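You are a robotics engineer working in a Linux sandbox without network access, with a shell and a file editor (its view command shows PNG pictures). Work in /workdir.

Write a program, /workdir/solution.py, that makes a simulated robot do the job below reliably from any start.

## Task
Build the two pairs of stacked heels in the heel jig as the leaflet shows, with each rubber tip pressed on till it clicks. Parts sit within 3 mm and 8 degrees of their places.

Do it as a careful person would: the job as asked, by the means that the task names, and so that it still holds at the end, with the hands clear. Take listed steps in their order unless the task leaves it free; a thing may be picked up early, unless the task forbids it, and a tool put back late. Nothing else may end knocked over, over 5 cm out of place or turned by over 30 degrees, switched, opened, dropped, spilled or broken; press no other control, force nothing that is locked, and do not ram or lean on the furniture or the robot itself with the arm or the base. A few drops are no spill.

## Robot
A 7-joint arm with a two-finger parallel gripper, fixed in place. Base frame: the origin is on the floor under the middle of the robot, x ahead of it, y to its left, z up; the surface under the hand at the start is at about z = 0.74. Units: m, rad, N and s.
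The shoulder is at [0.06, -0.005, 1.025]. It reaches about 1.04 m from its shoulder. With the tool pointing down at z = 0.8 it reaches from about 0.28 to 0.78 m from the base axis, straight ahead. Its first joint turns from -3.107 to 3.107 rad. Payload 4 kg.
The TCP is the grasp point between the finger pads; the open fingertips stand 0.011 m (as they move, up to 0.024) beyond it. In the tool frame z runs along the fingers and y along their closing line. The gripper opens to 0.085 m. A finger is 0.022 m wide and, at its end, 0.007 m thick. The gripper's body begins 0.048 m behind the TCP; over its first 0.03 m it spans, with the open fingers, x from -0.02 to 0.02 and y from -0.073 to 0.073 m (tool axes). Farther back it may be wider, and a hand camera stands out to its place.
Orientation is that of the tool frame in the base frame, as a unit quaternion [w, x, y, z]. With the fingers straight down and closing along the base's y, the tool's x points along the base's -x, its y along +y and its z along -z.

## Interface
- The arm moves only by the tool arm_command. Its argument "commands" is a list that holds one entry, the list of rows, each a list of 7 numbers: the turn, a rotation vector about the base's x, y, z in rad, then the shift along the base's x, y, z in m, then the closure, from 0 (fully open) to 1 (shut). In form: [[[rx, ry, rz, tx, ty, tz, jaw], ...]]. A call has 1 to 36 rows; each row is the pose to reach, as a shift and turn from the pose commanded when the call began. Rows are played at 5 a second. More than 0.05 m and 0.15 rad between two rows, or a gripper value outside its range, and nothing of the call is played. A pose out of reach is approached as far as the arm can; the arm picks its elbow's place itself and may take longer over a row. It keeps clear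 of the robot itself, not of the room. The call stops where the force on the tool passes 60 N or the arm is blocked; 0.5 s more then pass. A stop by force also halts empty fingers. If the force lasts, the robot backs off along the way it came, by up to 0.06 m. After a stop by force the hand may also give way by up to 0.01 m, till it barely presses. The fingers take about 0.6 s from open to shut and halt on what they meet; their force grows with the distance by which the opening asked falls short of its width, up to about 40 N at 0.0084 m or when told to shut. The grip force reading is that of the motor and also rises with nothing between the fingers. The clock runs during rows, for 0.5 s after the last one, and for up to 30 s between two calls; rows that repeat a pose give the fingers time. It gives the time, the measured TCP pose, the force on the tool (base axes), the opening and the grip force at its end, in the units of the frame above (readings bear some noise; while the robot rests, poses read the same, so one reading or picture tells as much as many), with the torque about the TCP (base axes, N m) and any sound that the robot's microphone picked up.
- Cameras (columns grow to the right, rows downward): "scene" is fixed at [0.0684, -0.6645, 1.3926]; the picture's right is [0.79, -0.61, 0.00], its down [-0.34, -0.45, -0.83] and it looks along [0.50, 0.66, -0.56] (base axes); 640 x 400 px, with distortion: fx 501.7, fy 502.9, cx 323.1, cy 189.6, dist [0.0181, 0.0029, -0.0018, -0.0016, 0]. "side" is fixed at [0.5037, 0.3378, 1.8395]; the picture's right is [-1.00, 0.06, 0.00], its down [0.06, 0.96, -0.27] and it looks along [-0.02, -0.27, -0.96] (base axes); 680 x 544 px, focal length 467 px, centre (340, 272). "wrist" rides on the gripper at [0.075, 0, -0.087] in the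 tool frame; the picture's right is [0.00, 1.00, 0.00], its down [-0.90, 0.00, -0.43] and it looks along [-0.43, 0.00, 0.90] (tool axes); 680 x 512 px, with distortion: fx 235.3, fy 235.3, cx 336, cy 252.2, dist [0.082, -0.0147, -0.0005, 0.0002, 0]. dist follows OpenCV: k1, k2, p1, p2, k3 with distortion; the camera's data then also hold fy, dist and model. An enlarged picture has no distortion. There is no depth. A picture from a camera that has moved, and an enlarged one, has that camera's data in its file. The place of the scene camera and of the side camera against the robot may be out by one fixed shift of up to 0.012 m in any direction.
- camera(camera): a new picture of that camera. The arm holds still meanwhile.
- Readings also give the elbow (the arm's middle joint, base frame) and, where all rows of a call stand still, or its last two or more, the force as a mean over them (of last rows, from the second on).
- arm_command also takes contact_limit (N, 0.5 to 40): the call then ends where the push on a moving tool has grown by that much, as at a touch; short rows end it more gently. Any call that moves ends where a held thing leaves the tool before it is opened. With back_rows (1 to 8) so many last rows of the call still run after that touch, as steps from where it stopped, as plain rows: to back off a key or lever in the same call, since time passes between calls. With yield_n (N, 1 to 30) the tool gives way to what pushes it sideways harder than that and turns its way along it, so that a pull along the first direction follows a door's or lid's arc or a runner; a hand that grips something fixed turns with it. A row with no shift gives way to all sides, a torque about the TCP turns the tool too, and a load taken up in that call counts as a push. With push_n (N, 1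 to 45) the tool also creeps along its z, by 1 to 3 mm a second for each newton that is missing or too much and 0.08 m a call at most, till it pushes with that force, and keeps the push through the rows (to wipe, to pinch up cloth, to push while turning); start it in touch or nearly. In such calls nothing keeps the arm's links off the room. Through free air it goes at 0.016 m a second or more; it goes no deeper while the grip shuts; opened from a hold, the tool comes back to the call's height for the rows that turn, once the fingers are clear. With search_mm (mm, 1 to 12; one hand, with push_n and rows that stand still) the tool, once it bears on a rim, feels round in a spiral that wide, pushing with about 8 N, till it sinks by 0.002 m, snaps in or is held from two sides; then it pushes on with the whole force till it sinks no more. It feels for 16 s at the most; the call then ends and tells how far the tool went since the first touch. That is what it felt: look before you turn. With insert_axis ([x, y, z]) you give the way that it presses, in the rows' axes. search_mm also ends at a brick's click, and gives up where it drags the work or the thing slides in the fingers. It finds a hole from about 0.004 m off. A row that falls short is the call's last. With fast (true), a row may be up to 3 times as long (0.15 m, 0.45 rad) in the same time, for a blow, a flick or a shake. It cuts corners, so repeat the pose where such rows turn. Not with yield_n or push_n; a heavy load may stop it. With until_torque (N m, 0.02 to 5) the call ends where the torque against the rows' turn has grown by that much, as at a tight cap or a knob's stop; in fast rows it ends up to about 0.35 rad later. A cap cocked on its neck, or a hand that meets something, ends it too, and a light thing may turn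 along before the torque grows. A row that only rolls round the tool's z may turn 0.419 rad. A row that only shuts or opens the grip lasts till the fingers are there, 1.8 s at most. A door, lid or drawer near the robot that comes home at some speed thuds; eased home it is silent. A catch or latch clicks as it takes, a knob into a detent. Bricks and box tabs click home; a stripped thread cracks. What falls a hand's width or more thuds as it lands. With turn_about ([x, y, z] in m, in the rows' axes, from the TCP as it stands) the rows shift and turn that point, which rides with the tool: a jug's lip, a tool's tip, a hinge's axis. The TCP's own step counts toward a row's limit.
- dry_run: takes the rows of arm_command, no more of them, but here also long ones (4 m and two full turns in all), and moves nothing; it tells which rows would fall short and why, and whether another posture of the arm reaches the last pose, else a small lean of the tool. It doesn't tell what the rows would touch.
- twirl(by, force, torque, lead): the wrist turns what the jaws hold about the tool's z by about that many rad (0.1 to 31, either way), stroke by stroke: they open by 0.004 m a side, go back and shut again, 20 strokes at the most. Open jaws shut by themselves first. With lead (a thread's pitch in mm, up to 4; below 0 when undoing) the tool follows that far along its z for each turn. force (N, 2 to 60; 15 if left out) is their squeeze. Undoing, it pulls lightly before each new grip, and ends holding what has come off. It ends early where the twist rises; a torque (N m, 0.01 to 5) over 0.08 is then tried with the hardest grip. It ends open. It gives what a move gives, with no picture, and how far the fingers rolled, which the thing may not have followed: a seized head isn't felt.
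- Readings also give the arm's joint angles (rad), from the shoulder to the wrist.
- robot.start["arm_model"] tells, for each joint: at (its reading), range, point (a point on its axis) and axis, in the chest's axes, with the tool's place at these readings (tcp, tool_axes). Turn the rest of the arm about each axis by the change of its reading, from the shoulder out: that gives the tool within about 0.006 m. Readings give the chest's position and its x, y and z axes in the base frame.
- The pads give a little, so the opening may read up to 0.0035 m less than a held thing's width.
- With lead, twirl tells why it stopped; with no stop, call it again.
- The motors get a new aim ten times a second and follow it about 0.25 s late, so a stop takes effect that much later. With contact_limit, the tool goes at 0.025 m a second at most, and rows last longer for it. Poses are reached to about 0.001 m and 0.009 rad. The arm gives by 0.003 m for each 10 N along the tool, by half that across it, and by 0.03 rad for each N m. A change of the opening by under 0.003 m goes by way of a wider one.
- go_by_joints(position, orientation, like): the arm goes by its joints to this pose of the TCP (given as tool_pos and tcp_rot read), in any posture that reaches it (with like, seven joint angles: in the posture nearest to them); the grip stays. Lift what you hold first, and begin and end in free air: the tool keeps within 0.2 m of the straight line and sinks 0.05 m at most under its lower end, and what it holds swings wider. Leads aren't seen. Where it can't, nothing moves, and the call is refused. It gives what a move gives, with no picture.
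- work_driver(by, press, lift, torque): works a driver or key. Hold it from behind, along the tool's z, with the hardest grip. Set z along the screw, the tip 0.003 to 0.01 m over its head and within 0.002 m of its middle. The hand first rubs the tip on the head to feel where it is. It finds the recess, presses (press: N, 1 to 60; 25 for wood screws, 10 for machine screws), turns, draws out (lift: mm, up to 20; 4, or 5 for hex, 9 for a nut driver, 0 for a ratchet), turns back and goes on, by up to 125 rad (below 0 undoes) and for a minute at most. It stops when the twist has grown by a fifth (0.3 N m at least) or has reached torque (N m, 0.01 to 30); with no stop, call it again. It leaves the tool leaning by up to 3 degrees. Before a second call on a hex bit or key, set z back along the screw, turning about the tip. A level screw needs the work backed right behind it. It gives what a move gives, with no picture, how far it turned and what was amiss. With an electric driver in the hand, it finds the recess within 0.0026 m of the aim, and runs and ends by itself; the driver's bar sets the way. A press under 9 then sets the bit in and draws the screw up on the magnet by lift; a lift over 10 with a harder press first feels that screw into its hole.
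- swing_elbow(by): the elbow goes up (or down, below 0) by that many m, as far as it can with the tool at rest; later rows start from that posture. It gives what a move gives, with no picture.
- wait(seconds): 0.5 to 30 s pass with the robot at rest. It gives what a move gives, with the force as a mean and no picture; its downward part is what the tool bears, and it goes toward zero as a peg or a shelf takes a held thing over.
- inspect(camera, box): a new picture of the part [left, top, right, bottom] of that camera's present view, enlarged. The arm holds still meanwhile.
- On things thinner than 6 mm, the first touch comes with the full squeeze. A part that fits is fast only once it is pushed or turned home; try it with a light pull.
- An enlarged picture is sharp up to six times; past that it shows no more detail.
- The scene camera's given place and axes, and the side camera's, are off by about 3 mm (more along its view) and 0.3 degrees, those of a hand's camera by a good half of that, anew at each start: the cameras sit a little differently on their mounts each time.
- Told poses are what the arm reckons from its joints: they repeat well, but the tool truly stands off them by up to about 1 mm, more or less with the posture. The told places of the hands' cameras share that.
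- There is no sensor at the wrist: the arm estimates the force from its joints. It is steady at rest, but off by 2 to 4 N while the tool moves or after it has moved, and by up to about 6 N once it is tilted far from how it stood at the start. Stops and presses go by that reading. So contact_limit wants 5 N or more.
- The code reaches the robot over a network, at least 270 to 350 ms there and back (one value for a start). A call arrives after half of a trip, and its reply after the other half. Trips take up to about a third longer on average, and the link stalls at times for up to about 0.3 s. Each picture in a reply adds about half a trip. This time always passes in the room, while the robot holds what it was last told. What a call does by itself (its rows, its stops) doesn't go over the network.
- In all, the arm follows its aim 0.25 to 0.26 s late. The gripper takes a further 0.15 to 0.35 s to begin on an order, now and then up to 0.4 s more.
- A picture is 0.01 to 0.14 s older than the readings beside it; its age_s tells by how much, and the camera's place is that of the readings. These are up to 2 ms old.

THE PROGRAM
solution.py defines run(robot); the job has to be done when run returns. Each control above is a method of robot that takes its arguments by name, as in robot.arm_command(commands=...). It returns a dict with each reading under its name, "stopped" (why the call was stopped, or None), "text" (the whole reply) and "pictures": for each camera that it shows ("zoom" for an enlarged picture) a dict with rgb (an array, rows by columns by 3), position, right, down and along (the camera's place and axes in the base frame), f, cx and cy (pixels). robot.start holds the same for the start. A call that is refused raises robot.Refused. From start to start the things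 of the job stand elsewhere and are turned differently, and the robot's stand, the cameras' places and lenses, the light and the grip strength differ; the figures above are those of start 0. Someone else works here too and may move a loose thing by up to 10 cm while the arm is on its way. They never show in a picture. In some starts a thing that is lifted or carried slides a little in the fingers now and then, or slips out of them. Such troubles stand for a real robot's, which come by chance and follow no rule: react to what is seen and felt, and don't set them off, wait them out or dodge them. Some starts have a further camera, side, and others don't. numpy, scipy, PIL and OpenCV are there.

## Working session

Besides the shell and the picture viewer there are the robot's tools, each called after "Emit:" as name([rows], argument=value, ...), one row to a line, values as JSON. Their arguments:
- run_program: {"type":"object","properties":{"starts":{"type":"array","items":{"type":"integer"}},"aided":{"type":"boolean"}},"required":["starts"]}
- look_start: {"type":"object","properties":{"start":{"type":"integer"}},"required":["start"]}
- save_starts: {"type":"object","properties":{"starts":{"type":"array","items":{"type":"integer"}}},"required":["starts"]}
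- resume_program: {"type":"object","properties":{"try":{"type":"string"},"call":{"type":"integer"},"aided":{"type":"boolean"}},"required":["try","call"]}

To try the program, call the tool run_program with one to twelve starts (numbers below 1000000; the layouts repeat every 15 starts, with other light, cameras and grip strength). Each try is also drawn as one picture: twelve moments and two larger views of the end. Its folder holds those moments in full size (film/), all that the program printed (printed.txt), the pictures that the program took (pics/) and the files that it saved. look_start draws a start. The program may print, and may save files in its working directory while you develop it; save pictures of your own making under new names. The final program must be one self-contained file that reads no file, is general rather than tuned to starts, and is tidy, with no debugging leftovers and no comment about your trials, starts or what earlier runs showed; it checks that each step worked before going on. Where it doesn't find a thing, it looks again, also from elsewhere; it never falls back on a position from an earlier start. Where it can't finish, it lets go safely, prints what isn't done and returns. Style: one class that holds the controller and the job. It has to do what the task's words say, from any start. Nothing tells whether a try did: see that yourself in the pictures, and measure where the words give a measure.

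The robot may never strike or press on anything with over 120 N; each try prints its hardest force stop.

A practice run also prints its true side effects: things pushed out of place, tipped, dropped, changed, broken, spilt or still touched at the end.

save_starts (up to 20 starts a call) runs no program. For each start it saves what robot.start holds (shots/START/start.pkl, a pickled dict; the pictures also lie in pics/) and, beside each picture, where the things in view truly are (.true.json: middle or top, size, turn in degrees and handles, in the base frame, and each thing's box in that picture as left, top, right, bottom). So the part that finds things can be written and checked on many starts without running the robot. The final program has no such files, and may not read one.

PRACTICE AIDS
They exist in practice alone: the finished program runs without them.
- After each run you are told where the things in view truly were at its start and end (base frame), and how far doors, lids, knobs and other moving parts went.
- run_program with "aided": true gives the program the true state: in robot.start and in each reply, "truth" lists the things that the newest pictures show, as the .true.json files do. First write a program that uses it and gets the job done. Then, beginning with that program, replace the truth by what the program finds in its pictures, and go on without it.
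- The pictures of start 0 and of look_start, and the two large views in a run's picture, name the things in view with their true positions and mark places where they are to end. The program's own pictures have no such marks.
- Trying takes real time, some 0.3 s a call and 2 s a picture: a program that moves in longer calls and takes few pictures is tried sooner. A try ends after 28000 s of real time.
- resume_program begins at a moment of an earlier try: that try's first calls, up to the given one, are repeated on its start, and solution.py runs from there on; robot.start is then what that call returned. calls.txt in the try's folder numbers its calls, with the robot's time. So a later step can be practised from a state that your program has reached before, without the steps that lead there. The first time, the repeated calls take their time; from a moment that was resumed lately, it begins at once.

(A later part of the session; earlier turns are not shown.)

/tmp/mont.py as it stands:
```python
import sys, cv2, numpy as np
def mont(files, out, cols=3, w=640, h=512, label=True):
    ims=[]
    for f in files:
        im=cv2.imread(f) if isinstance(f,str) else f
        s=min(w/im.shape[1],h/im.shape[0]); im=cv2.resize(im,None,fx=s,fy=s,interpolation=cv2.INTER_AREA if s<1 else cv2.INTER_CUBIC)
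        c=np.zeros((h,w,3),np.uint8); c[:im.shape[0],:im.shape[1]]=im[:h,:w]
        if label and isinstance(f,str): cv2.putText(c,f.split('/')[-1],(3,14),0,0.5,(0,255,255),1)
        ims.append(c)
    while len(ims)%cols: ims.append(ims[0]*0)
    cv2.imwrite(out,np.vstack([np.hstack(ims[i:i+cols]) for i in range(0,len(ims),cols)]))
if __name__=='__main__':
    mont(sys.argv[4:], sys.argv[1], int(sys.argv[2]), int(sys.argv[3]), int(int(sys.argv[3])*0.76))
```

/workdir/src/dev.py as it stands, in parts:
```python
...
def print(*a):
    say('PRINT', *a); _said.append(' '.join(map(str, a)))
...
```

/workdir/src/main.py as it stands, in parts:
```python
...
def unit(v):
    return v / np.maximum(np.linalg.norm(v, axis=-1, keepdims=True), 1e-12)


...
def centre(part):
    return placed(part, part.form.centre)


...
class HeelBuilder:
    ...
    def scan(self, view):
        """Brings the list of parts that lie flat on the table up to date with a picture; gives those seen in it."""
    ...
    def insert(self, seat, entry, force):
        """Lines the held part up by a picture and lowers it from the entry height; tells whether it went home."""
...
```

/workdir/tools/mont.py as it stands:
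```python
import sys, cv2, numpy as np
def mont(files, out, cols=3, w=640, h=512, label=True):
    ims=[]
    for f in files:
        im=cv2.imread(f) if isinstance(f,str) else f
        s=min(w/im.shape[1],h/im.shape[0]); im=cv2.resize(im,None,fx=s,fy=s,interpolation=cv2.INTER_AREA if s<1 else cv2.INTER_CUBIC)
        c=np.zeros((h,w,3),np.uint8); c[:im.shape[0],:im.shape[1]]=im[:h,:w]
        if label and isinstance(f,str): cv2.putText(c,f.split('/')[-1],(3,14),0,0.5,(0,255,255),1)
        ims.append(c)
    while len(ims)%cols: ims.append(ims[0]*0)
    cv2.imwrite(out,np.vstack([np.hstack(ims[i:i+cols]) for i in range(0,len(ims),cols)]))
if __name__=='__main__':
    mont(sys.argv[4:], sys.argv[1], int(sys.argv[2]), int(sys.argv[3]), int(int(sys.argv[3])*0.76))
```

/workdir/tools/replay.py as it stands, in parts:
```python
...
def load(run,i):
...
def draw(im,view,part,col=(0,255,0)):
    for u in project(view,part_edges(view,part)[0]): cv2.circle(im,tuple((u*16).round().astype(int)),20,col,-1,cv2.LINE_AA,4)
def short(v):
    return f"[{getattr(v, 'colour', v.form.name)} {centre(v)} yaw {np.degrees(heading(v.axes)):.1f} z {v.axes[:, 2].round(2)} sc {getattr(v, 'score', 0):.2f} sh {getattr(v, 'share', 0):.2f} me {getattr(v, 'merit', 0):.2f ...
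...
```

```bash
cd /workdir && sed -n 830,1250p src/main.py; cat src/dev.py; cat tools/build.sh
```

```text
        known = sum(self.stacks, self.loose)
        guesses = [fallen_part(views, FORMS[colour], spot, tilt, self.jig.origin[2], self.random)
                   for spot in spots for tilt in np.radians([0, 0, 60, 120, 180])]
        guesses += [self.seat(pocket) for pocket in self.waiting()]
        parts = [judged(views, changed(guess, form=FORMS[colour], colour=colour)) for guess in guesses]
        parts = [part for part in parts if part.merit > 0.25
                 and all(np.linalg.norm(centre(part) - centre(other)) > 0.006 for other in known)]
        return max(parts, key=lambda part: part.merit + 0.02 * part.axes[2, 2], default=None)

    def look_round(self, point, colour, width):
        """Pictures of a point from above and from both sides, with maps of where they show this colour."""
        twins = [part for part in sum(self.stacks, self.loose) if alike(part.colour, colour)]
        views = filter(None, (self.look_at(point, width, side, 0.3) for side in (1, 0, -1)))
        return [painted(without(view, [placed(self.leaflet, SHEET_BODY)]), colour, self.table_points(), twins)
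                for view in views]

    def find_fallen(self, colour, point):
        """Looks round a point for a part that may lie anyhow, first widely and then closely."""
        point = np.r_[point[:2], self.jig.origin[2]]
        views = self.look_round(point, colour, 0.5)
        part = len(views) > 1 and self.best_fallen(views, colour, painted_spots(views, point, 0.2))
        if part:
            close = self.look_round(centre(part), colour, 0.2)
            part = len(close) > 1 and self.best_fallen(close, colour, [centre(part)] * 2)
        if part:
            self.take_in(part)
        for view in views:
            self.scan(view)

    def take_in(self, part):
        """Lists a part that was found. One that has dropped right into its place stays there."""
        for pocket in self.waiting():
            if same(part, self.seat(pocket), 0.003) and (part.form is not TIP or self.clicked):
                self.stacks[pocket].append(self.seat(pocket))
                return
        self.loose.append(self.rested(part))

    def seek(self):
        """Looks for a part where it was last known, and failing that over the whole table."""
        lost, self.lost = self.lost, None
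        if lost and not lost.fell:
            view = self.look_at(lost.origin)
            if view:
                self.scan(view)
        if lost and (lost.fell or lost.colour in self.missing()):
            self.find_fallen(lost.colour, lost.origin)
        if not lost:
            self.survey(shift=self.random.uniform(-0.1, 0.1))
            for x in (0, 0.35, -0.35):
                for colour in self.missing()[:1]:
                    self.find_fallen(colour, placed(self.jig, np.array([x, -0.05, 0])))
            if self.missing():
                self.setbacks += 3
                raise RuntimeError(f"not found: {', '.join(self.missing())}")

    # ------------------------------------------------------------ picking up

    def grasp(self, part, angle, tilt, margin):
        """A grasp on the part's wall, with the camera side turned by angle from its x, then tilted from its top.

        At angles of 0 and pi a pad lies on the flat. The fingers open by margin on each side.
        """
        form, turned = part.form, spin(angle)
        axes = turned @ DOWNWARD @ turn([0, tilt, 0])
        sideways = abs(np.cos(tilt)) < 0.45
        height = form.height / 2 if sideways else form.grip if np.cos(tilt) > 0 else form.height - form.grip
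        outline = (form.foot + (form.top - form.foot) * min(height, form.grip) / form.height) @ turned
        low, high = outline[:, 1].min(), outline[:, 1].max()
        along = np.mean([outline[abs(outline[:, 1] - side) < 0.7 * MM, 0].mean() for side in (low, high)])
        tip = np.array([0, 0, finger_reach(high - low) - 0.006 * sideways])
        if not sideways:
            slope = np.arctan(np.tan(tilt)) + 1e-6
            along -= np.clip(0.005 / np.tan(2 * slope), -0.011, 0.011) * np.sign(np.cos(tilt))
            tip[0] = -np.copysign(0.011, slope)
        origin = turned @ [along, (low + high) / 2, height] - axes @ tip
        pose = tool_pose(part.axes @ axes, placed(part, origin), self.bearing(part.origin))
        above = pose + RISE * (body(part)[:3 * len(form.foot), 2].max() - placed(tool_frame(pose), tip)[2] + 0.008)
        return Record(part=part, angle=angle, tilt=tilt, margin=margin, pose=pose, above=above, width=high - low,
                      opening=high - low + 2 * margin, overhang=(np.sign(tilt) * (outline[:, 0] - along)).max(),
                      hover=above - np.r_[part.axes @ axes[:, 2], 0, 0, 0] * (0.036 if form is CORE else 0.025))

    def grasp_room(self, grasp, obstacles):
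        """How much room there is for the hand on its way to the grasp and up from it."""
        if not (self.reachable(grasp.pose, 0.025) and self.reachable(grasp.pose + RISE * 0.09, 0.015)
                and self.reachable(grasp.hover, 0.015)):
            return 0
        sink = finger_reach(grasp.width) - finger_reach(grasp.opening)
        poses = [grasp.pose + RISE * h for h in (-sink, 0.015, 0.035, 0.06, 0.1)] + [grasp.hover]
        return self.clearance(poses, grasp.opening, obstacles)

    def grasps(self, part, for_fitting):
        """Clear grasps, best first. For fitting they are upright and across flat and round."""
        obstacles, options = self.obstacles(leave_out=part), []
        angles, tilts = np.arange(24) * np.pi / 12, np.radians([0, 10, 20, 28, 35, 42, 49])
        if for_fitting:
            angles, tilts = [0, np.pi], [0]
        elif not self.lies_flat(part):
            tilts = np.radians(span(175, 12.5))
        for angle, tilt, margin in grid(angles, tilts, [0.008, 0.0045]):
            grasp = self.grasp(part, angle, tilt, margin)
            upright = abs(grasp.pose[4]) < 0.55 and LEAN_LIMITS[0] < grasp.pose[5] < 1.0
            room = self.grasp_room(grasp, obstacles) if upright else 0
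            if room > 0.002:
                grasp.cost = (1.5 * abs(tilt) + 0.5 * np.hypot(*grasp.pose[4:]) + 2 * max(LEAN_LIMITS[0] - tilt, 0)
                              + 0.6 * abs(np.sin(2 * angle)) ** 0.5 + 0.2 * abs(np.cos(angle))
                              + 0.1 * abs(grasp.pose[3] - self.bearing(grasp.pose)) + 0.3 * (margin < 0.008)
                              + 100 * max(0.006 - room, 0) - 25 * grasp.overhang * (tilt > 2)
                              + 0.1 * self.setbacks * self.random.random())
                options.append(grasp)
        return sorted(options, key=lambda grasp: grasp.cost)

    def best_grasp(self, parts, for_fitting):
        """A grasp that the hand can get to, for the first of these parts that has one."""
        for part in parts:
            for grasp in self.grasps(part, for_fitting)[:8]:
                if self.route(grasp.hover, grasp.opening):
                    return grasp
        return None

    def confirm(self, part):
        """The part as a close look shows it, which has to be where it is expected."""
        view = self.picture(centre(part), 0.21)
        if self.lies_flat(part):
            seen = self.scan(view)
        else:
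            seen = [self.rested(settle([view], self.rested(part), [0.001, 0.001, 0.0005, 0.02, 0.02, 0.03]))]
        seen = [other for other in seen if same(other, part) and other.score > 0.3]
        self.loose = [other for other in self.loose if not same(other, part)]
        if not seen:
            self.lost = changed(part, fell=not self.lies_flat(part))
            raise RuntimeError(f"the {name(part)} is not where it was")
        over = settle([view], turned_over(seen[-1]), [0.003, 0.003, 0, 0, 0, 0.1])
        if self.lies_flat(part) and part.form is not CORE and over.score > seen[-1].score + 0.02:
            self.loose.append(over)
            raise RuntimeError(f"the {name(part)} lies upside down")
        self.loose.append(seen[-1])
        return seen[-1]

    def pick(self, grasp):
        self.travel(grasp.hover, grasp.opening)
        part = self.confirm(grasp.part)
        grasp = self.grasp(part, grasp.angle, grasp.tilt, grasp.margin)
        if self.grasp_room(grasp, self.obstacles(leave_out=part)) < 0.001:
            raise RuntimeError(f"there is no room beside the {name(part)}")
        self.loose = [other for other in self.loose if other is not part]
        self.lost = changed(part, fell=True)
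        self.move(grasp.above)
        self.feel(grasp.pose, 7)
        if self.pose[2] - grasp.pose[2] > 0.003:
            raise RuntimeError("the fingers met something on the way down")
        self.set_opening(0)
        if abs(self.opening - grasp.width) > 0.005:
            self.set_opening(grasp.opening)
            raise RuntimeError(f"the fingers did not close on the {name(part)}")
        origin = local(self.tool, part.origin)
        origin[1] = local(tool_frame(grasp.pose), part.origin)[1]
        self.held = changed(part, axes=self.tool.axes.T @ part.axes, origin=origin, width=self.opening)
        self.lost, self.clicked = None, False

    def check_hold(self, view):
        """Measures how the part now sits between the fingers."""
        part = self.in_hand(self.pose)
        places = centre(part) + grid(span(0.014, 0.001), [0], span(0.008, 0.002)) @ self.tool.axes.T
        attitudes = turn(np.outer(span(0.6, 0.05), self.tool.axes[:, 1])) @ part.axes
        kept, slid = (settle([view], start, [0.003, 0.001, 0.001, 0.01, 0.05, 0.03], (1.5, 1, 1, 0.7))
                      for start in (part, search(view, view.soft, part.form, places, attitudes)))
        part = slid if slid.share > kept.share + 0.05 else kept
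        if part.share < 0.4:
            raise RuntimeError(f"the {name(self.held)} does not sit in the fingers as it should")
        self.held = changed(self.held, axes=self.tool.axes.T @ part.axes, origin=local(self.tool, part.origin))

    # ------------------------------------------------------------ putting down

    def release(self, rise):
        """Opens the fingers and draws the hand up. The part counts as lost till it is seen again."""
        self.lost, self.held = changed(self.in_hand(self.pose), fell=True), None
        self.set_opening(self.opening + 0.016)
        self.move(self.pose + RISE * rise)

    def resting_poses(self):
        """Tool poses that bring the held part to a free spot where it is easy to take again.

        One that lay upside down cannot be brought level. It is set on its edge: either leaning so far that it tips
        onto its underside, or upright, to be taken again. In between, it might fall either way.
        """
        obstacles, spots = self.obstacles(), self.table_points()
        low = obstacles[obstacles[:, 2] < self.jig.origin[2] + 0.02, :2]
        room = np.array([np.linalg.norm(low - spot[:2], axis=1).min() for spot in spots])
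        room = np.minimum(room, local(self.jig, spots)[:, 1] - self.front - 0.01)
        tilt = np.arctan2(self.held.axes[0, 2], -self.held.axes[2, 2])
        for lean in np.clip(tilt, *LEAN_LIMITS) * np.r_[np.linspace(1, 0.5, 11), 0.3, 0]:
            pose = np.r_[0, 0, 0, 0, 0, lean]
            palm = placed(tool_frame(pose), corners(hand_boxes(self.opening)[6:]))
            if palm[..., 2].min() < body(self.in_hand(pose))[:, 2].min() + 0.002 or 1.27 < abs(tilt - lean) < 1.6:
                continue
            cost = (np.linalg.norm(spots - self.pose[:3], axis=1) + 10 * np.maximum(0.06 - room, 0)
                    + 0.02 * self.setbacks * self.random.random(len(spots)))
            cost += 10 * np.maximum(0.09 - room, 0) * (abs(tilt - lean) > 0.5)
            for spot in spots[[i for i in cost.argsort() if room[i] > 0.036]]:
                if not self.reachable(np.r_[spot + 0.11 * UP, self.bearing(spot), 0, 0]):
                    continue
                for swing in (0, 0.6, -0.6, 1.2, -1.2, 1.8, -1.8):
                    pose = np.r_[0, 0, 0, self.bearing(spot) + swing, 0, lean]
                    part = self.in_hand(pose)
                    pose[:3] = spot - np.r_[centre(part)[:2], body(part)[:, 2].min()]
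                    flat = changed(part, axes=spin(heading(part.axes)), origin=spot)
                    if (self.reachable(pose) and self.reachable(pose + RISE * 0.14)
                            and self.clearance([pose], self.opening + 0.016, obstacles) > 0.004
                            and self.grasps(flat, True)):
                        yield pose

    def set_aside(self):
        """Puts the held part down on the table."""
        poses = (pose for pose in islice(self.resting_poses(), 40) if self.route(pose + RISE * 0.02, self.opening))
        pose = next(poses, None)
        if pose is None:
            raise RuntimeError("there is no free spot on the table")
        self.travel(pose + RISE * 0.02)
        self.feel(pose - RISE * 0.004, 5)
        part = self.in_hand(pose)
        self.release(0.04)
        if self.lies_flat(part):
            self.take_in(part)
            self.lost = None

    def waiting(self):
        """The pockets that still lack their part of the present step."""
        step = min(map(len, self.stacks))
        return [pocket for pocket, stack in enumerate(self.stacks) if len(stack) == step < len(STEPS)]

    def seat(self, pocket):
        """The next part of this pocket, at its place."""
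        colour = STEPS[len(self.stacks[pocket])][pocket]
        height = sum(part.form.height for part in self.stacks[pocket])
        return Record(form=FORMS[colour], colour=colour, axes=self.jig.axes,
                      origin=placed(self.jig, POCKETS[pocket] + height * UP))

    def carrying_pose(self, place):
        """The tool pose that has the held part at place."""
        axes = place.axes @ self.held.axes.T
        return tool_pose(axes, place.origin - axes @ self.held.origin, self.bearing(place.origin))

    def insert(self, seat, entry, force):
        """Lines the held part up by a picture and lowers it from the entry height; tells whether it went home."""
        view = self.picture(placed(self.tool, np.array([0.03, 0, 0.025])), 0.17)
        self.check_hold(view.whole)
        view = without(view, map(body, sum(self.stacks, [self.in_hand(self.pose)])))
        x, _ = fit_rims([view], np.r_[self.jig.origin, heading(self.jig.axes), self.mount],
                        [0.001, 0.001] + [0] * 8, (2, 1, 1))
        goal = self.carrying_pose(changed(seat, origin=seat.origin + x[:3] - self.jig.origin))
        self.move(goal + RISE * (entry + 0.007))
        self.move(goal + RISE * (entry + 0.002))
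        self.feel(goal - RISE * 0.005, force)
        if self.clicked or abs(self.pose[2] - goal[2]) < 0.003:
            return True
        self.move(self.pose + RISE * (goal[2] + entry + 0.012 - self.pose[2]))
        return False

    def fit(self, pocket):
        """Sets the held part into its pocket or over the pins; a tip is then pressed till it clicks."""
        seat = self.seat(pocket)
        entry = 0.007 if seat.form is CORE else 0.067 - (seat.origin[2] - self.jig.origin[2])
        self.travel(self.carrying_pose(seat) + RISE * (entry + 0.012))
        if not any(self.insert(seat, entry, force) for force in (9, 11, 13)):
            raise RuntimeError(f"the {name(seat)} does not go into its place")
        for force in (16, 24, 35):
            if seat.form is TIP and not self.clicked:
                self.feel(self.pose - RISE * 0.03, force)
        if seat.form is TIP and not self.clicked:
            raise RuntimeError("the tip did not click")
        self.release(0.06)
        if not self.seated(self.picture(centre(seat), 0.2), seat):
            raise RuntimeError(f"the {name(seat)} is not seen in its place")
        self.stacks[pocket].append(seat)
        self.lost, self.setbacks = None, 0

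    @staticmethod
    def seated(view, part):
        """Whether the picture shows the part at its place in the jig."""
        seen = settle([view], part, [0.002, 0.002, 0, 0, 0, 0.05])
        return seen.score > 0.42 and same(seen, part, 0.0025)

    # ------------------------------------------------------------ the job

    def handle_part(self):
        """Fits one part of the present step, or first moves one that lies badly or is in the way."""
        seats = {pocket: self.seat(pocket) for pocket in self.waiting()}
        strays = [part for part in self.loose if not self.lies_flat(part)]
        wanted = [part for part in self.loose if part.colour in [seat.colour for seat in seats.values()]]
        wanted.sort(key=lambda part: np.linalg.norm(part.origin - self.jig.origin))
        grasp = None if strays else self.best_grasp(wanted, True)
        if grasp:
            self.pick(grasp)
            self.fit(min((pocket for pocket in seats if seats[pocket].colour == grasp.part.colour),
                         key=lambda pocket: np.linalg.norm(seats[pocket].origin - grasp.part.origin)))
            return
        wanted = strays or wanted
        beside = [part for part in self.loose if 0 < np.linalg.norm(part.origin - wanted[0].origin) < 0.1]
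        grasp = self.best_grasp(wanted + beside, False)
        if not grasp:
            raise RuntimeError(f"the {name(wanted[0])} cannot be grasped")
        self.pick(grasp)
        self.set_aside()
        self.setbacks += 1

    def back_off(self):
        """Draws an empty hand up and opens it."""
        if not self.held:
            self.play(trace([self.pose, self.pose + RISE * max(self.jig.origin[2] + 0.125 - self.pose[2], 0)], 0.02))
            self.set_opening(FULL_OPENING)

    def work(self):
        """Goes through the leaflet's steps, looking for parts and putting them right whenever something is amiss."""
        while self.waiting() and self.setbacks < MOST_SETBACKS:
            try:
                if self.held:
                    self.set_aside()
                elif self.lost or (self.missing() and all(map(self.lies_flat, self.loose))):
                    self.seek()
                else:
                    self.handle_part()
            except (RuntimeError, self.robot.Refused) as error:
                print("Setback:", error)
                self.setbacks += 1
                self.back_off()

    def let_go(self):
        """Lowers what is still held till it rests on something, and lets go of it."""
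        if self.held:
            self.feel(self.pose + RISE * (self.jig.origin[2] - body(self.in_hand(self.pose))[:, 2].min()), 6)
            self.release(0.06)

    def report(self):
        """Takes a last look at the jig, from well above it, and prints what is not done."""
        view = self.look_at(self.jig.origin, 0.42)
        for number, stack in enumerate(self.stacks, 1):
            if view and stack and not self.seated(view, stack[-1]):
                print(f"Not sure: the {name(stack[-1])} of heel {number} is no longer seen in its place.")
            lacking = [f"{step[number - 1]} {FORMS[step[number - 1]].name}" for step in STEPS[len(stack):]]
            if lacking:
                print(f"Not done: heel {number} from the left lacks its {', '.join(lacking)}.")
        if not self.waiting():
            print("All four heels are built, and each tip has clicked.")

    def build(self):
        try:
            self.find_jig()
            self.calibrate()
            self.survey()
            self.work()
            self.let_go()
            self.report()
        except (RuntimeError, self.robot.Refused) as error:
            print(f"Stopped with {sum(map(len, self.stacks))} of {len(sum(STEPS, ()))} parts fitted:", error)


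def run(robot):
    HeelBuilder(robot).build()


# ======== development tail ========
import pickle, time, traceback, functools
DROPS = 0.0
_log = open('log.txt', 'w')
np.set_printoptions(precision=4, suppress=True, linewidth=200)
def say(*a):
    _log.write(' '.join(map(str, a)) + '\n'); _log.flush()
_print = print
_said = []
def print(*a):
    say('PRINT', *a); _said.append(' '.join(map(str, a)))
_pics = []
class _Spy:
    def __init__(s, robot):
        s.r = robot; s.start = robot.start; s.Refused = robot.Refused; s.n = 0; s.t = 0; s.job = None; s.args = None
        s.rng = np.random.default_rng(int(robot.start['pictures']['wrist']['rgb'].sum())); s.armed = False; s.drops = 0
    def drop(s, kw):
        j = s.job; rows = kw['commands'][0]
        P = np.array([j.tool.origin + r[3:6] for r in rows]); x, y, z = local(j.jig, P).T
        others = np.array([p.origin[:2] for p in j.loose] + [[0, 0]])
        w = 0.15 + 4 * ((abs(x) < 0.21) & (y > -0.07)) + 2 * (np.linalg.norm(P[:, None, :2] - others, axis=2).min(1) < 0.04)
        w[:3] = 0
        if len(rows) < 5 or (len(rows) == 23 and s.rng.random() < 0.6): return None
        i = max(s.rng.choice(len(rows), p=w / w.sum()) - 1, 1)
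        rows = [r[:6] + [1.0 if k < i else 0.1] for k, r in enumerate((rows + [rows[-1]] * 3)[:i + 3])]
        r = s.r.arm_command(commands=[rows]); s.armed = False; s.drops += 1
        say('DROP', name(j.held), 'near', P[min(i + 1, len(P) - 1)], 'jig frame', local(j.jig, P[min(i + 1, len(P) - 1)]))
        r = s.r.arm_command(commands=[[[0, 0, 0, 0, 0, 0.01, 0.1]] * 2]); r['stopped'] = 'the held thing left the tool (simulated)'
        return r
    def __getattr__(s, name):
        def call(**kw):
            r = s.drop(kw) if s.armed and name == 'arm_command' and s.job.held and len(kw) == 1 else None
            r = r or getattr(s.r, name)(**kw); s.n += 1
            s.t = r.get('clock', s.t)
            if name == 'inspect':
                pic = dict(r['pictures']['zoom']); pic['rgb'] = cv2.imencode('.jpg', pic['rgb'], [cv2.IMWRITE_JPEG_QUALITY, 97])[1]
                j = s.job
                _pics.append(dict(n=s.n, pic=pic, truth=r.get('truth'), args=s.args, where=[f.name for f in traceback.extract_stack() if f.name not in ('g', 'call', 'picture', '<genexpr>')][-4:],
                                  state=pickle.dumps({k: _plain(v) for k, v in vars(j).items() if k != 'robot'})))
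                say(f'#{s.n} t={s.t:.1f} picture {len(_pics)-1}')
            elif 'tool_pos' in r:
                c = kw.get('commands')
                say(f'#{s.n} t={s.t:.1f}', name, (len(c[0]), np.round(c[0][-1], 4).tolist()) if c else '', {k: v for k, v in kw.items() if k != 'commands' and c}, 'p', r['tool_pos'], 'F', r['force'],
                    'w', r['grip_width'], r['grip_force'], 'q', np.round(r['joint angles'], 2).tolist(), ('HEARD ' + str(r['heard'])) if r.get('heard') else '', ('STOP ' + r['stopped']) if r['stopped'] else '')
            return r
        return call
def _plain(v):
    if isinstance(v, Record):
        if hasattr(v, 'foot'): return 'FORM:' + [k for k, f in dict(CORE=CORE, LOWER=LOWER, UPPER=UPPER, TIP=TIP).items() if f is v][0]
        return Record(**{k: _plain(x) for k, x in vars(v).items() if k not in ('image', 'sharp', 'soft', 'free')})
    if isinstance(v, list): return [_plain(x) for x in v]
    return v
def _short(v):
    if isinstance(v, Record):
        if hasattr(v, 'part'): return f'grasp[{_short(v.part)} ang {np.degrees(v.angle):.0f} tilt {np.degrees(v.tilt):.0f} m {v.margin} w {v.width:.4f} pose {v.pose}]'
        if hasattr(v, 'origin'):
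            return f"[{getattr(v, 'colour', '')} {v.origin} yaw {np.degrees(heading(v.axes)):.1f} z {v.axes[:, 2].round(3)} sc {getattr(v, 'score', 0):.2f} sh {getattr(v, 'share', 0):.2f} me {getattr(v, 'merit', 0):.2f}]"
        return 'rec'
    if isinstance(v, list): return f'list{len(v)}'
    return str(v).replace('\n', '')
def _wrap(name, after=None, before=None):
    if not hasattr(HeelBuilder, name): return
    f = getattr(HeelBuilder, name)
    def g(self, *a, **k):
        if before: before(self, *a)
        else: say('>>', name, *map(_short, a))
        t = time.process_time()
        r = f(self, *a, **k)
        if after: say('<<', name, f'cpu {time.process_time() - t:.1f}', after(self, r))
        return r
    setattr(HeelBuilder, name, g)
_wrap('picture', None, lambda s, *a: setattr(s.robot, 'args', a))
_wrap('fit', None, lambda s, *a: setattr(s.robot, 'armed', s.setbacks < 2 and s.robot.rng.random() < DROPS))
_wrap('insert', None, lambda s, *a: setattr(s.robot, 'armed', False))
_wrap('find_jig', lambda s, r: (_short(s.jig), _short(s.leaflet)))
_wrap('calibrate', lambda s, r: (_short(s.jig), s.mount * 1000))
_wrap('survey', lambda s, r: f'front {s.front} wall {s.wall} n {len(s.loose)}\n   ' + '\n   '.join(map(_short, s.loose)))
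_wrap('scan', lambda s, r: (len(s.loose), s.missing()))
_wrap('pick', lambda s, r: _short(s.held))
_wrap('check_hold', lambda s, r: _short(s.held))
for _n in ('fit', 'set_aside', 'seek', 'find_fallen', 'best_fallen', 'take_in', 'confirm', 'back_off', 'unwind'): _wrap(_n, lambda s, r: _short(r))
_work = HeelBuilder.work
def _mischief(j):
    rng = j.robot.rng
    for kind in ('lift', 'tip', 'core'):
        try:
            parts = sorted([p for p in j.loose if p.form.name == kind], key=lambda p: abs(np.hypot(*p.origin[:2]) - 0.55))
            for p in parts:
                obs = j.obstacles(p)
                G = [j.grasp(p, a, np.radians(49 if kind == 'core' else -42), 0.008) for a in np.arange(4) * np.pi / 2]
                G = [g for g in G if j.grasp_room(g, obs) > 0.004 and j.route(g.hover, g.opening)]
                if G: break
            else: continue
            say('MISCHIEF', kind); j.pick(G[0])
            h = j.held; c = centre(h); a = h.axes @ turn([0, np.pi, 0]) if kind != 'core' else turn([0, np.radians(100), 0]) @ h.axes
            j.held = changed(h, axes=a, origin=c - a @ h.form.centre)
            j.set_aside(); j.lost = changed(j.lost or j.loose.pop(), fell=True); j.back_off(); j.seek()
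            while (j.held or j.lost or not all(map(j.lies_flat, j.loose))) and j.setbacks < 8:
                try:
                    j.set_aside() if j.held else j.seek() if j.lost else j.handle_part()
                except RuntimeError as e:
                    print('Setback', e); j.setbacks += 1; j.back_off()
            say('MISCHIEF done', kind, j.setbacks, j.missing()); _print(kind, j.setbacks, j.missing(), end='; ')
            j.setbacks = 0
        except RuntimeError as e:
            print('mischief', e); j.back_off()
            if j.held: j.set_aside()
            if j.lost: j.back_off(); j.seek()
if DROPS < 0: HeelBuilder.work = _mischief
_fr = fit_rims
def fit_rims(views, start, spread, reaches):
    x, share = _fr(views, start, spread, reaches); say('   rims', (x - start)[:4] * 1000, round(share, 2)); return x, share
def run(robot):
    spy = _Spy(robot)
    job = spy.job = HeelBuilder(spy)
    try:
        job.build()
    except Exception:
        say(traceback.format_exc()); _print('CRASH', traceback.format_exc()[-70:])
    finally:
        say('END t', spy.t, 'calls', spy.n)
        _print('stacks', [len(s) for s in job.stacks], 'drops', spy.drops, 'said', len(_said), _said[-1][:50] if _said else '')
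        pickle.dump(_pics, open('pics.pkl', 'wb'))
cd /workdir
if [ "$1" = final ]; then cp src/main.py solution.py; else cat src/main.py src/dev.py | sed "s/^DROPS = 0.0/DROPS = ${1:-0.0}/" > solution.py; fi
python3 -m py_compile solution.py && wc -l solution.py
```

```bash
cd /workdir && ls runs | tail -20; grep -n "<< survey" -A22 runs/013_start9/log.txt | head -40; cat /tmp/k1.py
```

```text
011_start11
011_start14
011_start3
011_start4
011_start6
011_start8
012_start1
012_start10
012_start14
012_start2
012_start4
012_start6
012_start7
012_start8
013_start0
013_start12
013_start2
013_start5
013_start7
013_start9
50:<< survey cpu 9.9 front -0.22799999999999987 wall 0.20600000000000007 n 16
51-   [red [0.587  0.5136 0.7401] yaw -87.0 z [ 0. -0.  1.] sc 0.79 sh 0.92 me 0.00]
52-   [cream [0.7456 0.4592 0.7401] yaw -109.9 z [-0. -0.  1.] sc 0.82 sh 0.68 me 0.00]
53-   [grey [0.4995 0.5048 0.7401] yaw 1.6 z [ 0. -0.  1.] sc 0.82 sh 0.70 me 0.00]
54-   [brown [0.6504 0.311  0.7401] yaw -110.8 z [ 0. -0.  1.] sc 0.90 sh 0.78 me 0.00]
55-   [rubber [0.5599 0.371  0.7401] yaw -96.4 z [-0. -0.  1.] sc 0.91 sh 0.96 me 0.00]
56-   [black [0.4663 0.1489 0.7401] yaw 98.5 z [0. 0. 1.] sc 0.83 sh 0.78 me 0.00]
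57-   [rubber [0.4572 0.0276 0.7401] yaw -101.5 z [-0.  0.  1.] sc 0.86 sh 0.94 me 0.00]
58-   [rubber [0.5545 0.2033 0.7401] yaw -77.1 z [-0. -0.  1.] sc 0.90 sh 0.96 me 0.00]
59-   [orange [0.471  0.2671 0.7401] yaw -4.9 z [-0.  0.  1.] sc 0.94 sh 0.79 me 0.00]
60-   [grey [ 0.474  -0.1524  0.7401] yaw -108.2 z [0. 0. 1.] sc 0.85 sh 0.69 me 0.00]
61-   [cream [ 0.4305 -0.3214  0.7401] yaw -42.0 z [0. 0. 1.] sc 0.87 sh 0.69 me 0.00]
62-   [rubber [ 0.5478 -0.0749  0.7401] yaw 5.4 z [-0.  0.  1.] sc 0.88 sh 0.84 me 0.00]
63-   [orange [ 0.4667 -0.0476  0.7401] yaw -46.2 z [-0.  0.  1.] sc 0.95 sh 0.85 me 0.00]
64-   [black [ 0.7438 -0.2576  0.7401] yaw -64.0 z [-0. -0.  1.] sc 0.80 sh 0.80 me 0.00]
65-   [red [ 0.6082 -0.1984  0.7401] yaw -122.2 z [-0. -0.  1.] sc 0.86 sh 0.85 me 0.00]
66-   [brown [ 0.5856 -0.3632  0.7401] yaw -141.8 z [-0. -0.  1.] sc 0.96 sh 0.83 me 0.00]
67-MISCHIEF lift
68->> pick grasp[[orange [0.471  0.2671 0.7401] yaw -4.9 z [-0.  0.  1.] sc 0.94 sh 0.79 me 0.00] ang 90 tilt -42 m 0.008 w 0.0465 pose [ 0.4721  0.2792  0.7652  1.4846 -0.     -0.733 ]]
69-#31 t=80.6 arm_command (23, [-0.457, 0.8667, 1.8628, -0.1626, 0.6239, -0.1492, 0.2661]) {} p [0.4737, 0.2962, 0.8376] F [-1.8, 3.4, 3.0] w 0.0628 0.0 q [0.72, 1.16, -0.38, 0.89, 0.69, 1.82, 0.41]  
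70-#32 t=81.9 arm_command (2, [0.0, 0.0, 0.0, 0.0, 0.0, -0.0378, 0.2661]) {} p [0.4738, 0.296, 0.7985] F [1.0, 2.7, 0.4] w 0.0628 0.1 q [0.73, 1.22, -0.37, 0.9, 0.69, 1.76, 0.38]  
71->> confirm [orange [0.471  0.2671 0.7401] yaw -4.9 z [-0.  0.  1.] sc 0.94 sh 0.79 me 0.00]
72-#33 t=81.9 picture 12
import pickle,numpy as np,re,glob,sys
sys.path.insert(0,'src')
from scipy.spatial.transform import Rotation as R
s=pickle.load(open('shots/0/start.pkl','rb'))
m=s['arm_model']
print({k:v for k,v in m.items() if k not in ("at","range","point","axis")})
P=np.array(m['point']);A=np.array(m['axis']);at=np.array(m['at'])
def fk(q):
    Rm=np.eye(3);t=np.zeros(3);pts=[]
    for i in range(7):
        pts.append(Rm@P[i]+t)
        r=R.from_rotvec(A[i]*(q[i]-at[i])).as_matrix()
        t=t+Rm@(P[i]-r@P[i]);Rm=Rm@r
    return np.array(pts),Rm@m['tcp']+t,Rm@np.array(m['tool_axes']).T
up=np.linalg.norm(P[3]-P[1]);fo=np.linalg.norm(P[5]-P[3]);print(up,fo,np.linalg.norm(m['tcp']-P[5]))
rows=[]
for f in glob.glob('runs/009_start*/log.txt'):
    for l in open(f):
        g=re.search(r" q (\[.*?\])",l)
        if g:
            q=np.array(eval(g.group(1)));pts,tcp,ax=fk(q)
            d=pts[5]-pts[1];r=np.linalg.norm(d)
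            a=np.pi/2+np.arcsin(d[2]/r)-np.arccos(np.clip((r*r+fo*fo-up*up)/(2*r*fo),-1,1))
            b=np.arctan2(d[1],d[0]);f_=np.array([np.sin(a)*np.cos(b),np.sin(a)*np.sin(b),-np.cos(a)])
            z=(tcp-pts[5]);z/=np.linalg.norm(z)
            n=np.array([-np.cos(a)*np.cos(b),-np.cos(a)*np.sin(b),-np.sin(a)])
            ft=ax.T@f_
            rows.append([*q,r,np.arccos(z@f_),np.arcsin(z@n),np.arctan2(ft[1],ft[0]),*tcp])
rows=np.array(rows);np.set_printoptions(precision=2,suppress=True,linewidth=200)
print(len(rows));print(np.percentile(rows,[0,0.5,2,50,98,99.5,100],axis=0))
print(rows[np.argsort(rows[:,9])[:12]]);print(rows[np.argsort(rows[:,5])[:8]]);print(rows[np.argsort(-abs(rows[:,6]))[:8]])
```

```bash
cd /workdir && cat tools/replay.py; cat tools/scancheck.py; grep -n "scan\|find_fallen\|MISCHIEF\|PRINT\|take_in" runs/013_start9/log.txt | cut -c1-200 | head -120
```

```text
import sys, pickle, cv2, numpy as np
sys.path[:0]=['/workdir/src','/workdir/tools']
import main
from main import *
from mont import mont
np.set_printoptions(precision=4,suppress=True,linewidth=200)
def _back(v):
    if isinstance(v,str) and v.startswith('FORM:'): return getattr(main,v[5:])
    if isinstance(v,Record): return Record(**{k:_back(x) for k,x in vars(v).items()})
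    if isinstance(v,list): return [_back(x) for x in v]
    return v
_cache={}
def pics(run):
    if run not in _cache:
        _cache.clear(); _cache[run]=pickle.load(open(f'/workdir/runs/{run}/pics.pkl','rb'))
    return _cache[run]
def load(run,i):
    e=pics(run)[i]
    b=HeelBuilder.__new__(HeelBuilder)
    vars(b).update({k:_back(v) for k,v in pickle.loads(e['state']).items()})
    pic=dict(e['pic']); pic['rgb']=cv2.imdecode(pic['rgb'],1)
    b.robot=Record(inspect=lambda **k:dict(pictures=dict(zoom=pic)))
    if 'args' in e: v=b.picture(*e['args'])
    else:
        w=make_view(pic,b.mount,1.15*(pic['position'][2]-0.74))
        v=changed(without(w,placed(b.tool,corners(hand_boxes(b.opening)[:6]))),whole=w)
    return b,v,pic['rgb'][...,::-1].copy(),e
def draw(im,view,part,col=(0,255,0)):
    for u in project(view,part_edges(view,part)[0]): cv2.circle(im,tuple((u*16).round().astype(int)),20,col,-1,cv2.LINE_AA,4)
def short(v):
    return f"[{getattr(v, 'colour', v.form.name)} {centre(v)} yaw {np.degrees(heading(v.axes)):.1f} z {v.axes[:, 2].round(2)} sc {getattr(v, 'score', 0):.2f} sh {getattr(v, 'share', 0):.2f} me {getattr(v, 'merit', 0):.2f}]"
def true_part(t,z):
    c=t['name'].split()[0]; f=FORMS[c]; a=spin(np.radians(t['yaw']))
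    return Record(form=f,colour=c,axes=a,origin=np.r_[t['centre'][:2],z]-a@(f.centre*[1,1,0]))
import sys,time; sys.path.insert(0,'/workdir/tools')
from replay import *
rows=[]
def margins(view,part):
    inside = placed(part, part.form.inside)
    around = placed(part, np.r_[part.form.foot * 1.4, part.form.foot * 1.9])
    tint = np.median(sample(view.image, project(view, inside))[shown(view, inside)], 0) - table_colour(view, around)
    m={c:colour_miss(tint,c) for c in FORMS if FORMS[c].name==part.form.name}; own=m.pop(part.colour)
    return own,min(m.values(),default=1)-own,*np.exp(tint)
for run in sys.argv[1:]:
    for i,e in enumerate(pics(run)):
        if not set(e['where'][-2:])&{'look_at','pick','confirm'} or not e['truth']: continue
        b,v,im,e=load(run,i)
        if b.front is None: b.front,b.wall=-0.228,0.202
        b.loose=[]; b.scan(v)
        T=[t for t in e['truth'] if t['centre'][2]<0.77]
        for t in T:
            p=true_part(t,b.jig.origin[2])
            m=[q for q in b.loose if same(p,q)]
            vis=shown(without(v,[placed(b.leaflet,SHEET_BODY)]),body(p)).mean()
            if m:
                rows.append((p.colour,m[0].score,np.linalg.norm(m[0].origin-p.origin)*1000,*margins(v,m[0])))
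                if rows[-1][4]<0.03: print('close call',run,i,rows[-1][0],np.array(rows[-1][1:]))
            elif vis>0.97: print('missed',run,i,p.colour,t['centre'])
        for q in b.loose:
            if not any(t['name'].startswith(q.colour) and np.linalg.norm(centre(q)[:2]-t['centre'][:2])<0.006 for t in T): print('false',run,i,short(q))
for c in FORMS:
    A=np.array([r[1:] for r in rows if r[0]==c]); print(c,len(A),A.min(0)[:4].round(2),np.median(A,0).round(2),A.max(0)[:4].round(2))
40:>> scan rec
41:<< scan cpu 1.3 (5, ['red', 'black', 'cream', 'orange', 'brown', 'grey', 'rubber'])
42:>> scan rec
43:<< scan cpu 2.1 (8, ['red', 'black', 'cream', 'orange', 'brown', 'grey', 'rubber'])
44:>> scan rec
45:<< scan cpu 2.8 (12, ['red', 'black', 'cream', 'brown'])
46:>> scan rec
47:<< scan cpu 2.0 (15, ['black'])
48:>> scan rec
49:<< scan cpu 1.2 (16, [])
67:MISCHIEF lift
73:>> scan rec
74:<< scan cpu 3.6 (20, ['cream'])
92:>> find_fallen orange [0.4971 0.284  0.764 ]
109:>> take_in [orange [0.4881 0.2854 0.7481] yaw -91.0 z [-0.004  0.007 -1.   ] sc 0.91 sh 0.77 me 0.91]
110:<< take_in cpu 0.0 None
111:>> scan rec
112:<< scan cpu 1.1 (20, ['cream'])
113:>> scan rec
114:<< scan cpu 1.7 (21, ['cream'])
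115:>> scan rec
116:<< scan cpu 0.8 (21, ['cream'])
117:<< find_fallen cpu 28.9 None
121:PRINT Setback the arm fell short of a pose
142:>> find_fallen orange [0.4981 0.283  0.7609]
159:>> take_in [orange [0.498  0.2827 0.7619] yaw -56.2 z [ 0.829  0.555 -0.068] sc 0.72 sh 0.64 me 0.67]
160:<< take_in cpu 0.0 None
161:>> scan rec
162:<< scan cpu 0.8 (21, ['cream'])
163:>> scan rec
164:<< scan cpu 1.3 (21, ['cream'])
165:>> scan rec
166:<< scan cpu 0.7 (21, ['cream'])
167:<< find_fallen cpu 27.2 None
185:>> find_fallen orange [0.5327 0.2867 0.7497]
202:>> take_in [orange [0.5343 0.2873 0.7395] yaw -59.5 z [-0.005 -0.011  1.   ] sc 0.94 sh 0.84 me 0.94]
203:<< take_in cpu 0.0 None
204:>> scan rec
205:<< scan cpu 1.4 (21, ['cream'])
206:>> scan rec
207:<< scan cpu 1.8 (21, ['cream'])
208:>> scan rec
209:<< scan cpu 1.2 (21, ['cream'])
210:<< find_fallen cpu 27.8 None
212:MISCHIEF done lift 3 ['cream']
213:MISCHIEF tip
218:>> scan rec
219:<< scan cpu 1.9 (20, ['cream'])
220:PRINT mischief the rubber tip is not where it was
232:>> scan rec
233:<< scan cpu 1.3 (18, [])
235:MISCHIEF core
241:>> scan rec
242:<< scan cpu 0.4 (18, [])
259:>> find_fallen black [0.4827 0.1338 0.7507]
276:>> take_in [black [0.4913 0.1191 0.7666] yaw -74.7 z [-0.514  0.849 -0.12 ] sc 0.79 sh 0.64 me 0.79]
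277:<< take_in cpu 0.0 None
278:>> scan rec
279:<< scan cpu 0.6 (18, [])
280:>> scan rec
281:<< scan cpu 1.3 (18, [])
282:>> scan rec
283:<< scan cpu 0.9 (18, [])
284:<< find_fallen cpu 19.6 None
301:>> take_in [black [0.4902 0.1487 0.7421] yaw -125.5 z [-0.04  -0.06   0.997] sc 0.66 sh 0.80 me 0.79]
302:<< take_in cpu 0.0 None
304:MISCHIEF done core 1 []
307:PRINT Not done: heel 1 from the left lacks its red core, cream lift, brown lift, rubber tip.
308:PRINT Not done: heel 2 from the left lacks its red core, cream lift, brown lift, rubber tip.
309:PRINT Not done: heel 3 from the left lacks its black core, orange lift, grey lift, rubber tip.
310:PRINT Not done: heel 4 from the left lacks its black core, orange lift, grey lift, rubber tip.
```

```bash
cd /workdir && cat > /tmp/s1.py <<'EOF'
import sys; sys.path.insert(0,'/workdir/tools')
from replay import *
run,i=sys.argv[1],int(sys.argv[2])
b,v,im,e=load(run,i)
print(e['where'], len(b.loose))
seen=b.scan(v)
for p in seen:
    d=unit(v.eye-centre(p))
    print(short(p),'elev',np.degrees(np.arcsin(d[2])).round(),'dist',np.linalg.norm(v.eye-centre(p)).round(3)); draw(im,v,p)
cv2.imwrite('/tmp/s1.png',im)
EOF
OMP_NUM_THREADS=1 python3 /tmp/s1.py 013_start9 12
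```

```text
['build', '_mischief', 'pick', 'confirm'] 16
[black [ 0.4066 -0.0328  0.7561] yaw -23.9 z [ 0. -0.  1.] sc 0.58 sh 0.30 me 0.00] elev 7.0 dist 0.454
[black [ 0.4637 -0.2672  0.7561] yaw 97.2 z [ 0. -0.  1.] sc 0.60 sh 0.38 me 0.00] elev 5.0 dist 0.681
[grey [ 0.4715 -0.1452  0.7446] yaw -111.6 z [ 0. -0.  1.] sc 0.69 sh 0.58 me 0.00] elev 7.0 dist 0.56
[black [ 0.4788 -0.2293  0.7561] yaw 108.9 z [-0.  0.  1.] sc 0.70 sh 0.64 me 0.00] elev 5.0 dist 0.642
[black [ 0.4536 -0.2164  0.7561] yaw 84.4 z [ 0. -0.  1.] sc 0.71 sh 0.33 me 0.00] elev 5.0 dist 0.63
[brown [ 0.4774 -0.0999  0.7446] yaw 86.3 z [0. 0. 1.] sc 0.71 sh 0.44 me 0.00] elev 8.0 dist 0.515
[grey [ 0.4195 -0.5832  0.7446] yaw 65.6 z [ 0. -0.  1.] sc 0.73 sh 0.54 me 0.00] elev 4.0 dist 0.998
[rubber [ 0.4696 -0.1454  0.7446] yaw -8.5 z [-0. -0.  1.] sc 0.73 sh 0.61 me 0.00] elev 7.0 dist 0.56
[black [0.4702 0.1489 0.7561] yaw 98.9 z [0. 0. 1.] sc 0.77 sh 0.79 me 0.00] elev 12.0 dist 0.268
[rubber [ 0.4693 -0.6321  0.7446] yaw 23.3 z [ 0. -0.  1.] sc 0.79 sh 0.68 me 0.00] elev 4.0 dist 1.045
[rubber [0.5518 0.2035 0.7446] yaw -77.7 z [-0. -0.  1.] sc 0.84 sh 0.56 me 0.00] elev 17.0 dist 0.228
[rubber [0.5518 0.2035 0.7446] yaw -77.7 z [ 0. -0.  1.] sc 0.84 sh 0.56 me 0.00] elev 17.0 dist 0.228
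[orange [0.4702 0.2636 0.7446] yaw -4.7 z [-0. -0.  1.] sc 0.95 sh 0.95 me 0.00] elev 25.0 dist 0.163
[orange [0.4702 0.2636 0.7446] yaw -4.7 z [-0. -0.  1.] sc 0.95 sh 0.94 me 0.00] elev 25.0 dist 0.163
```

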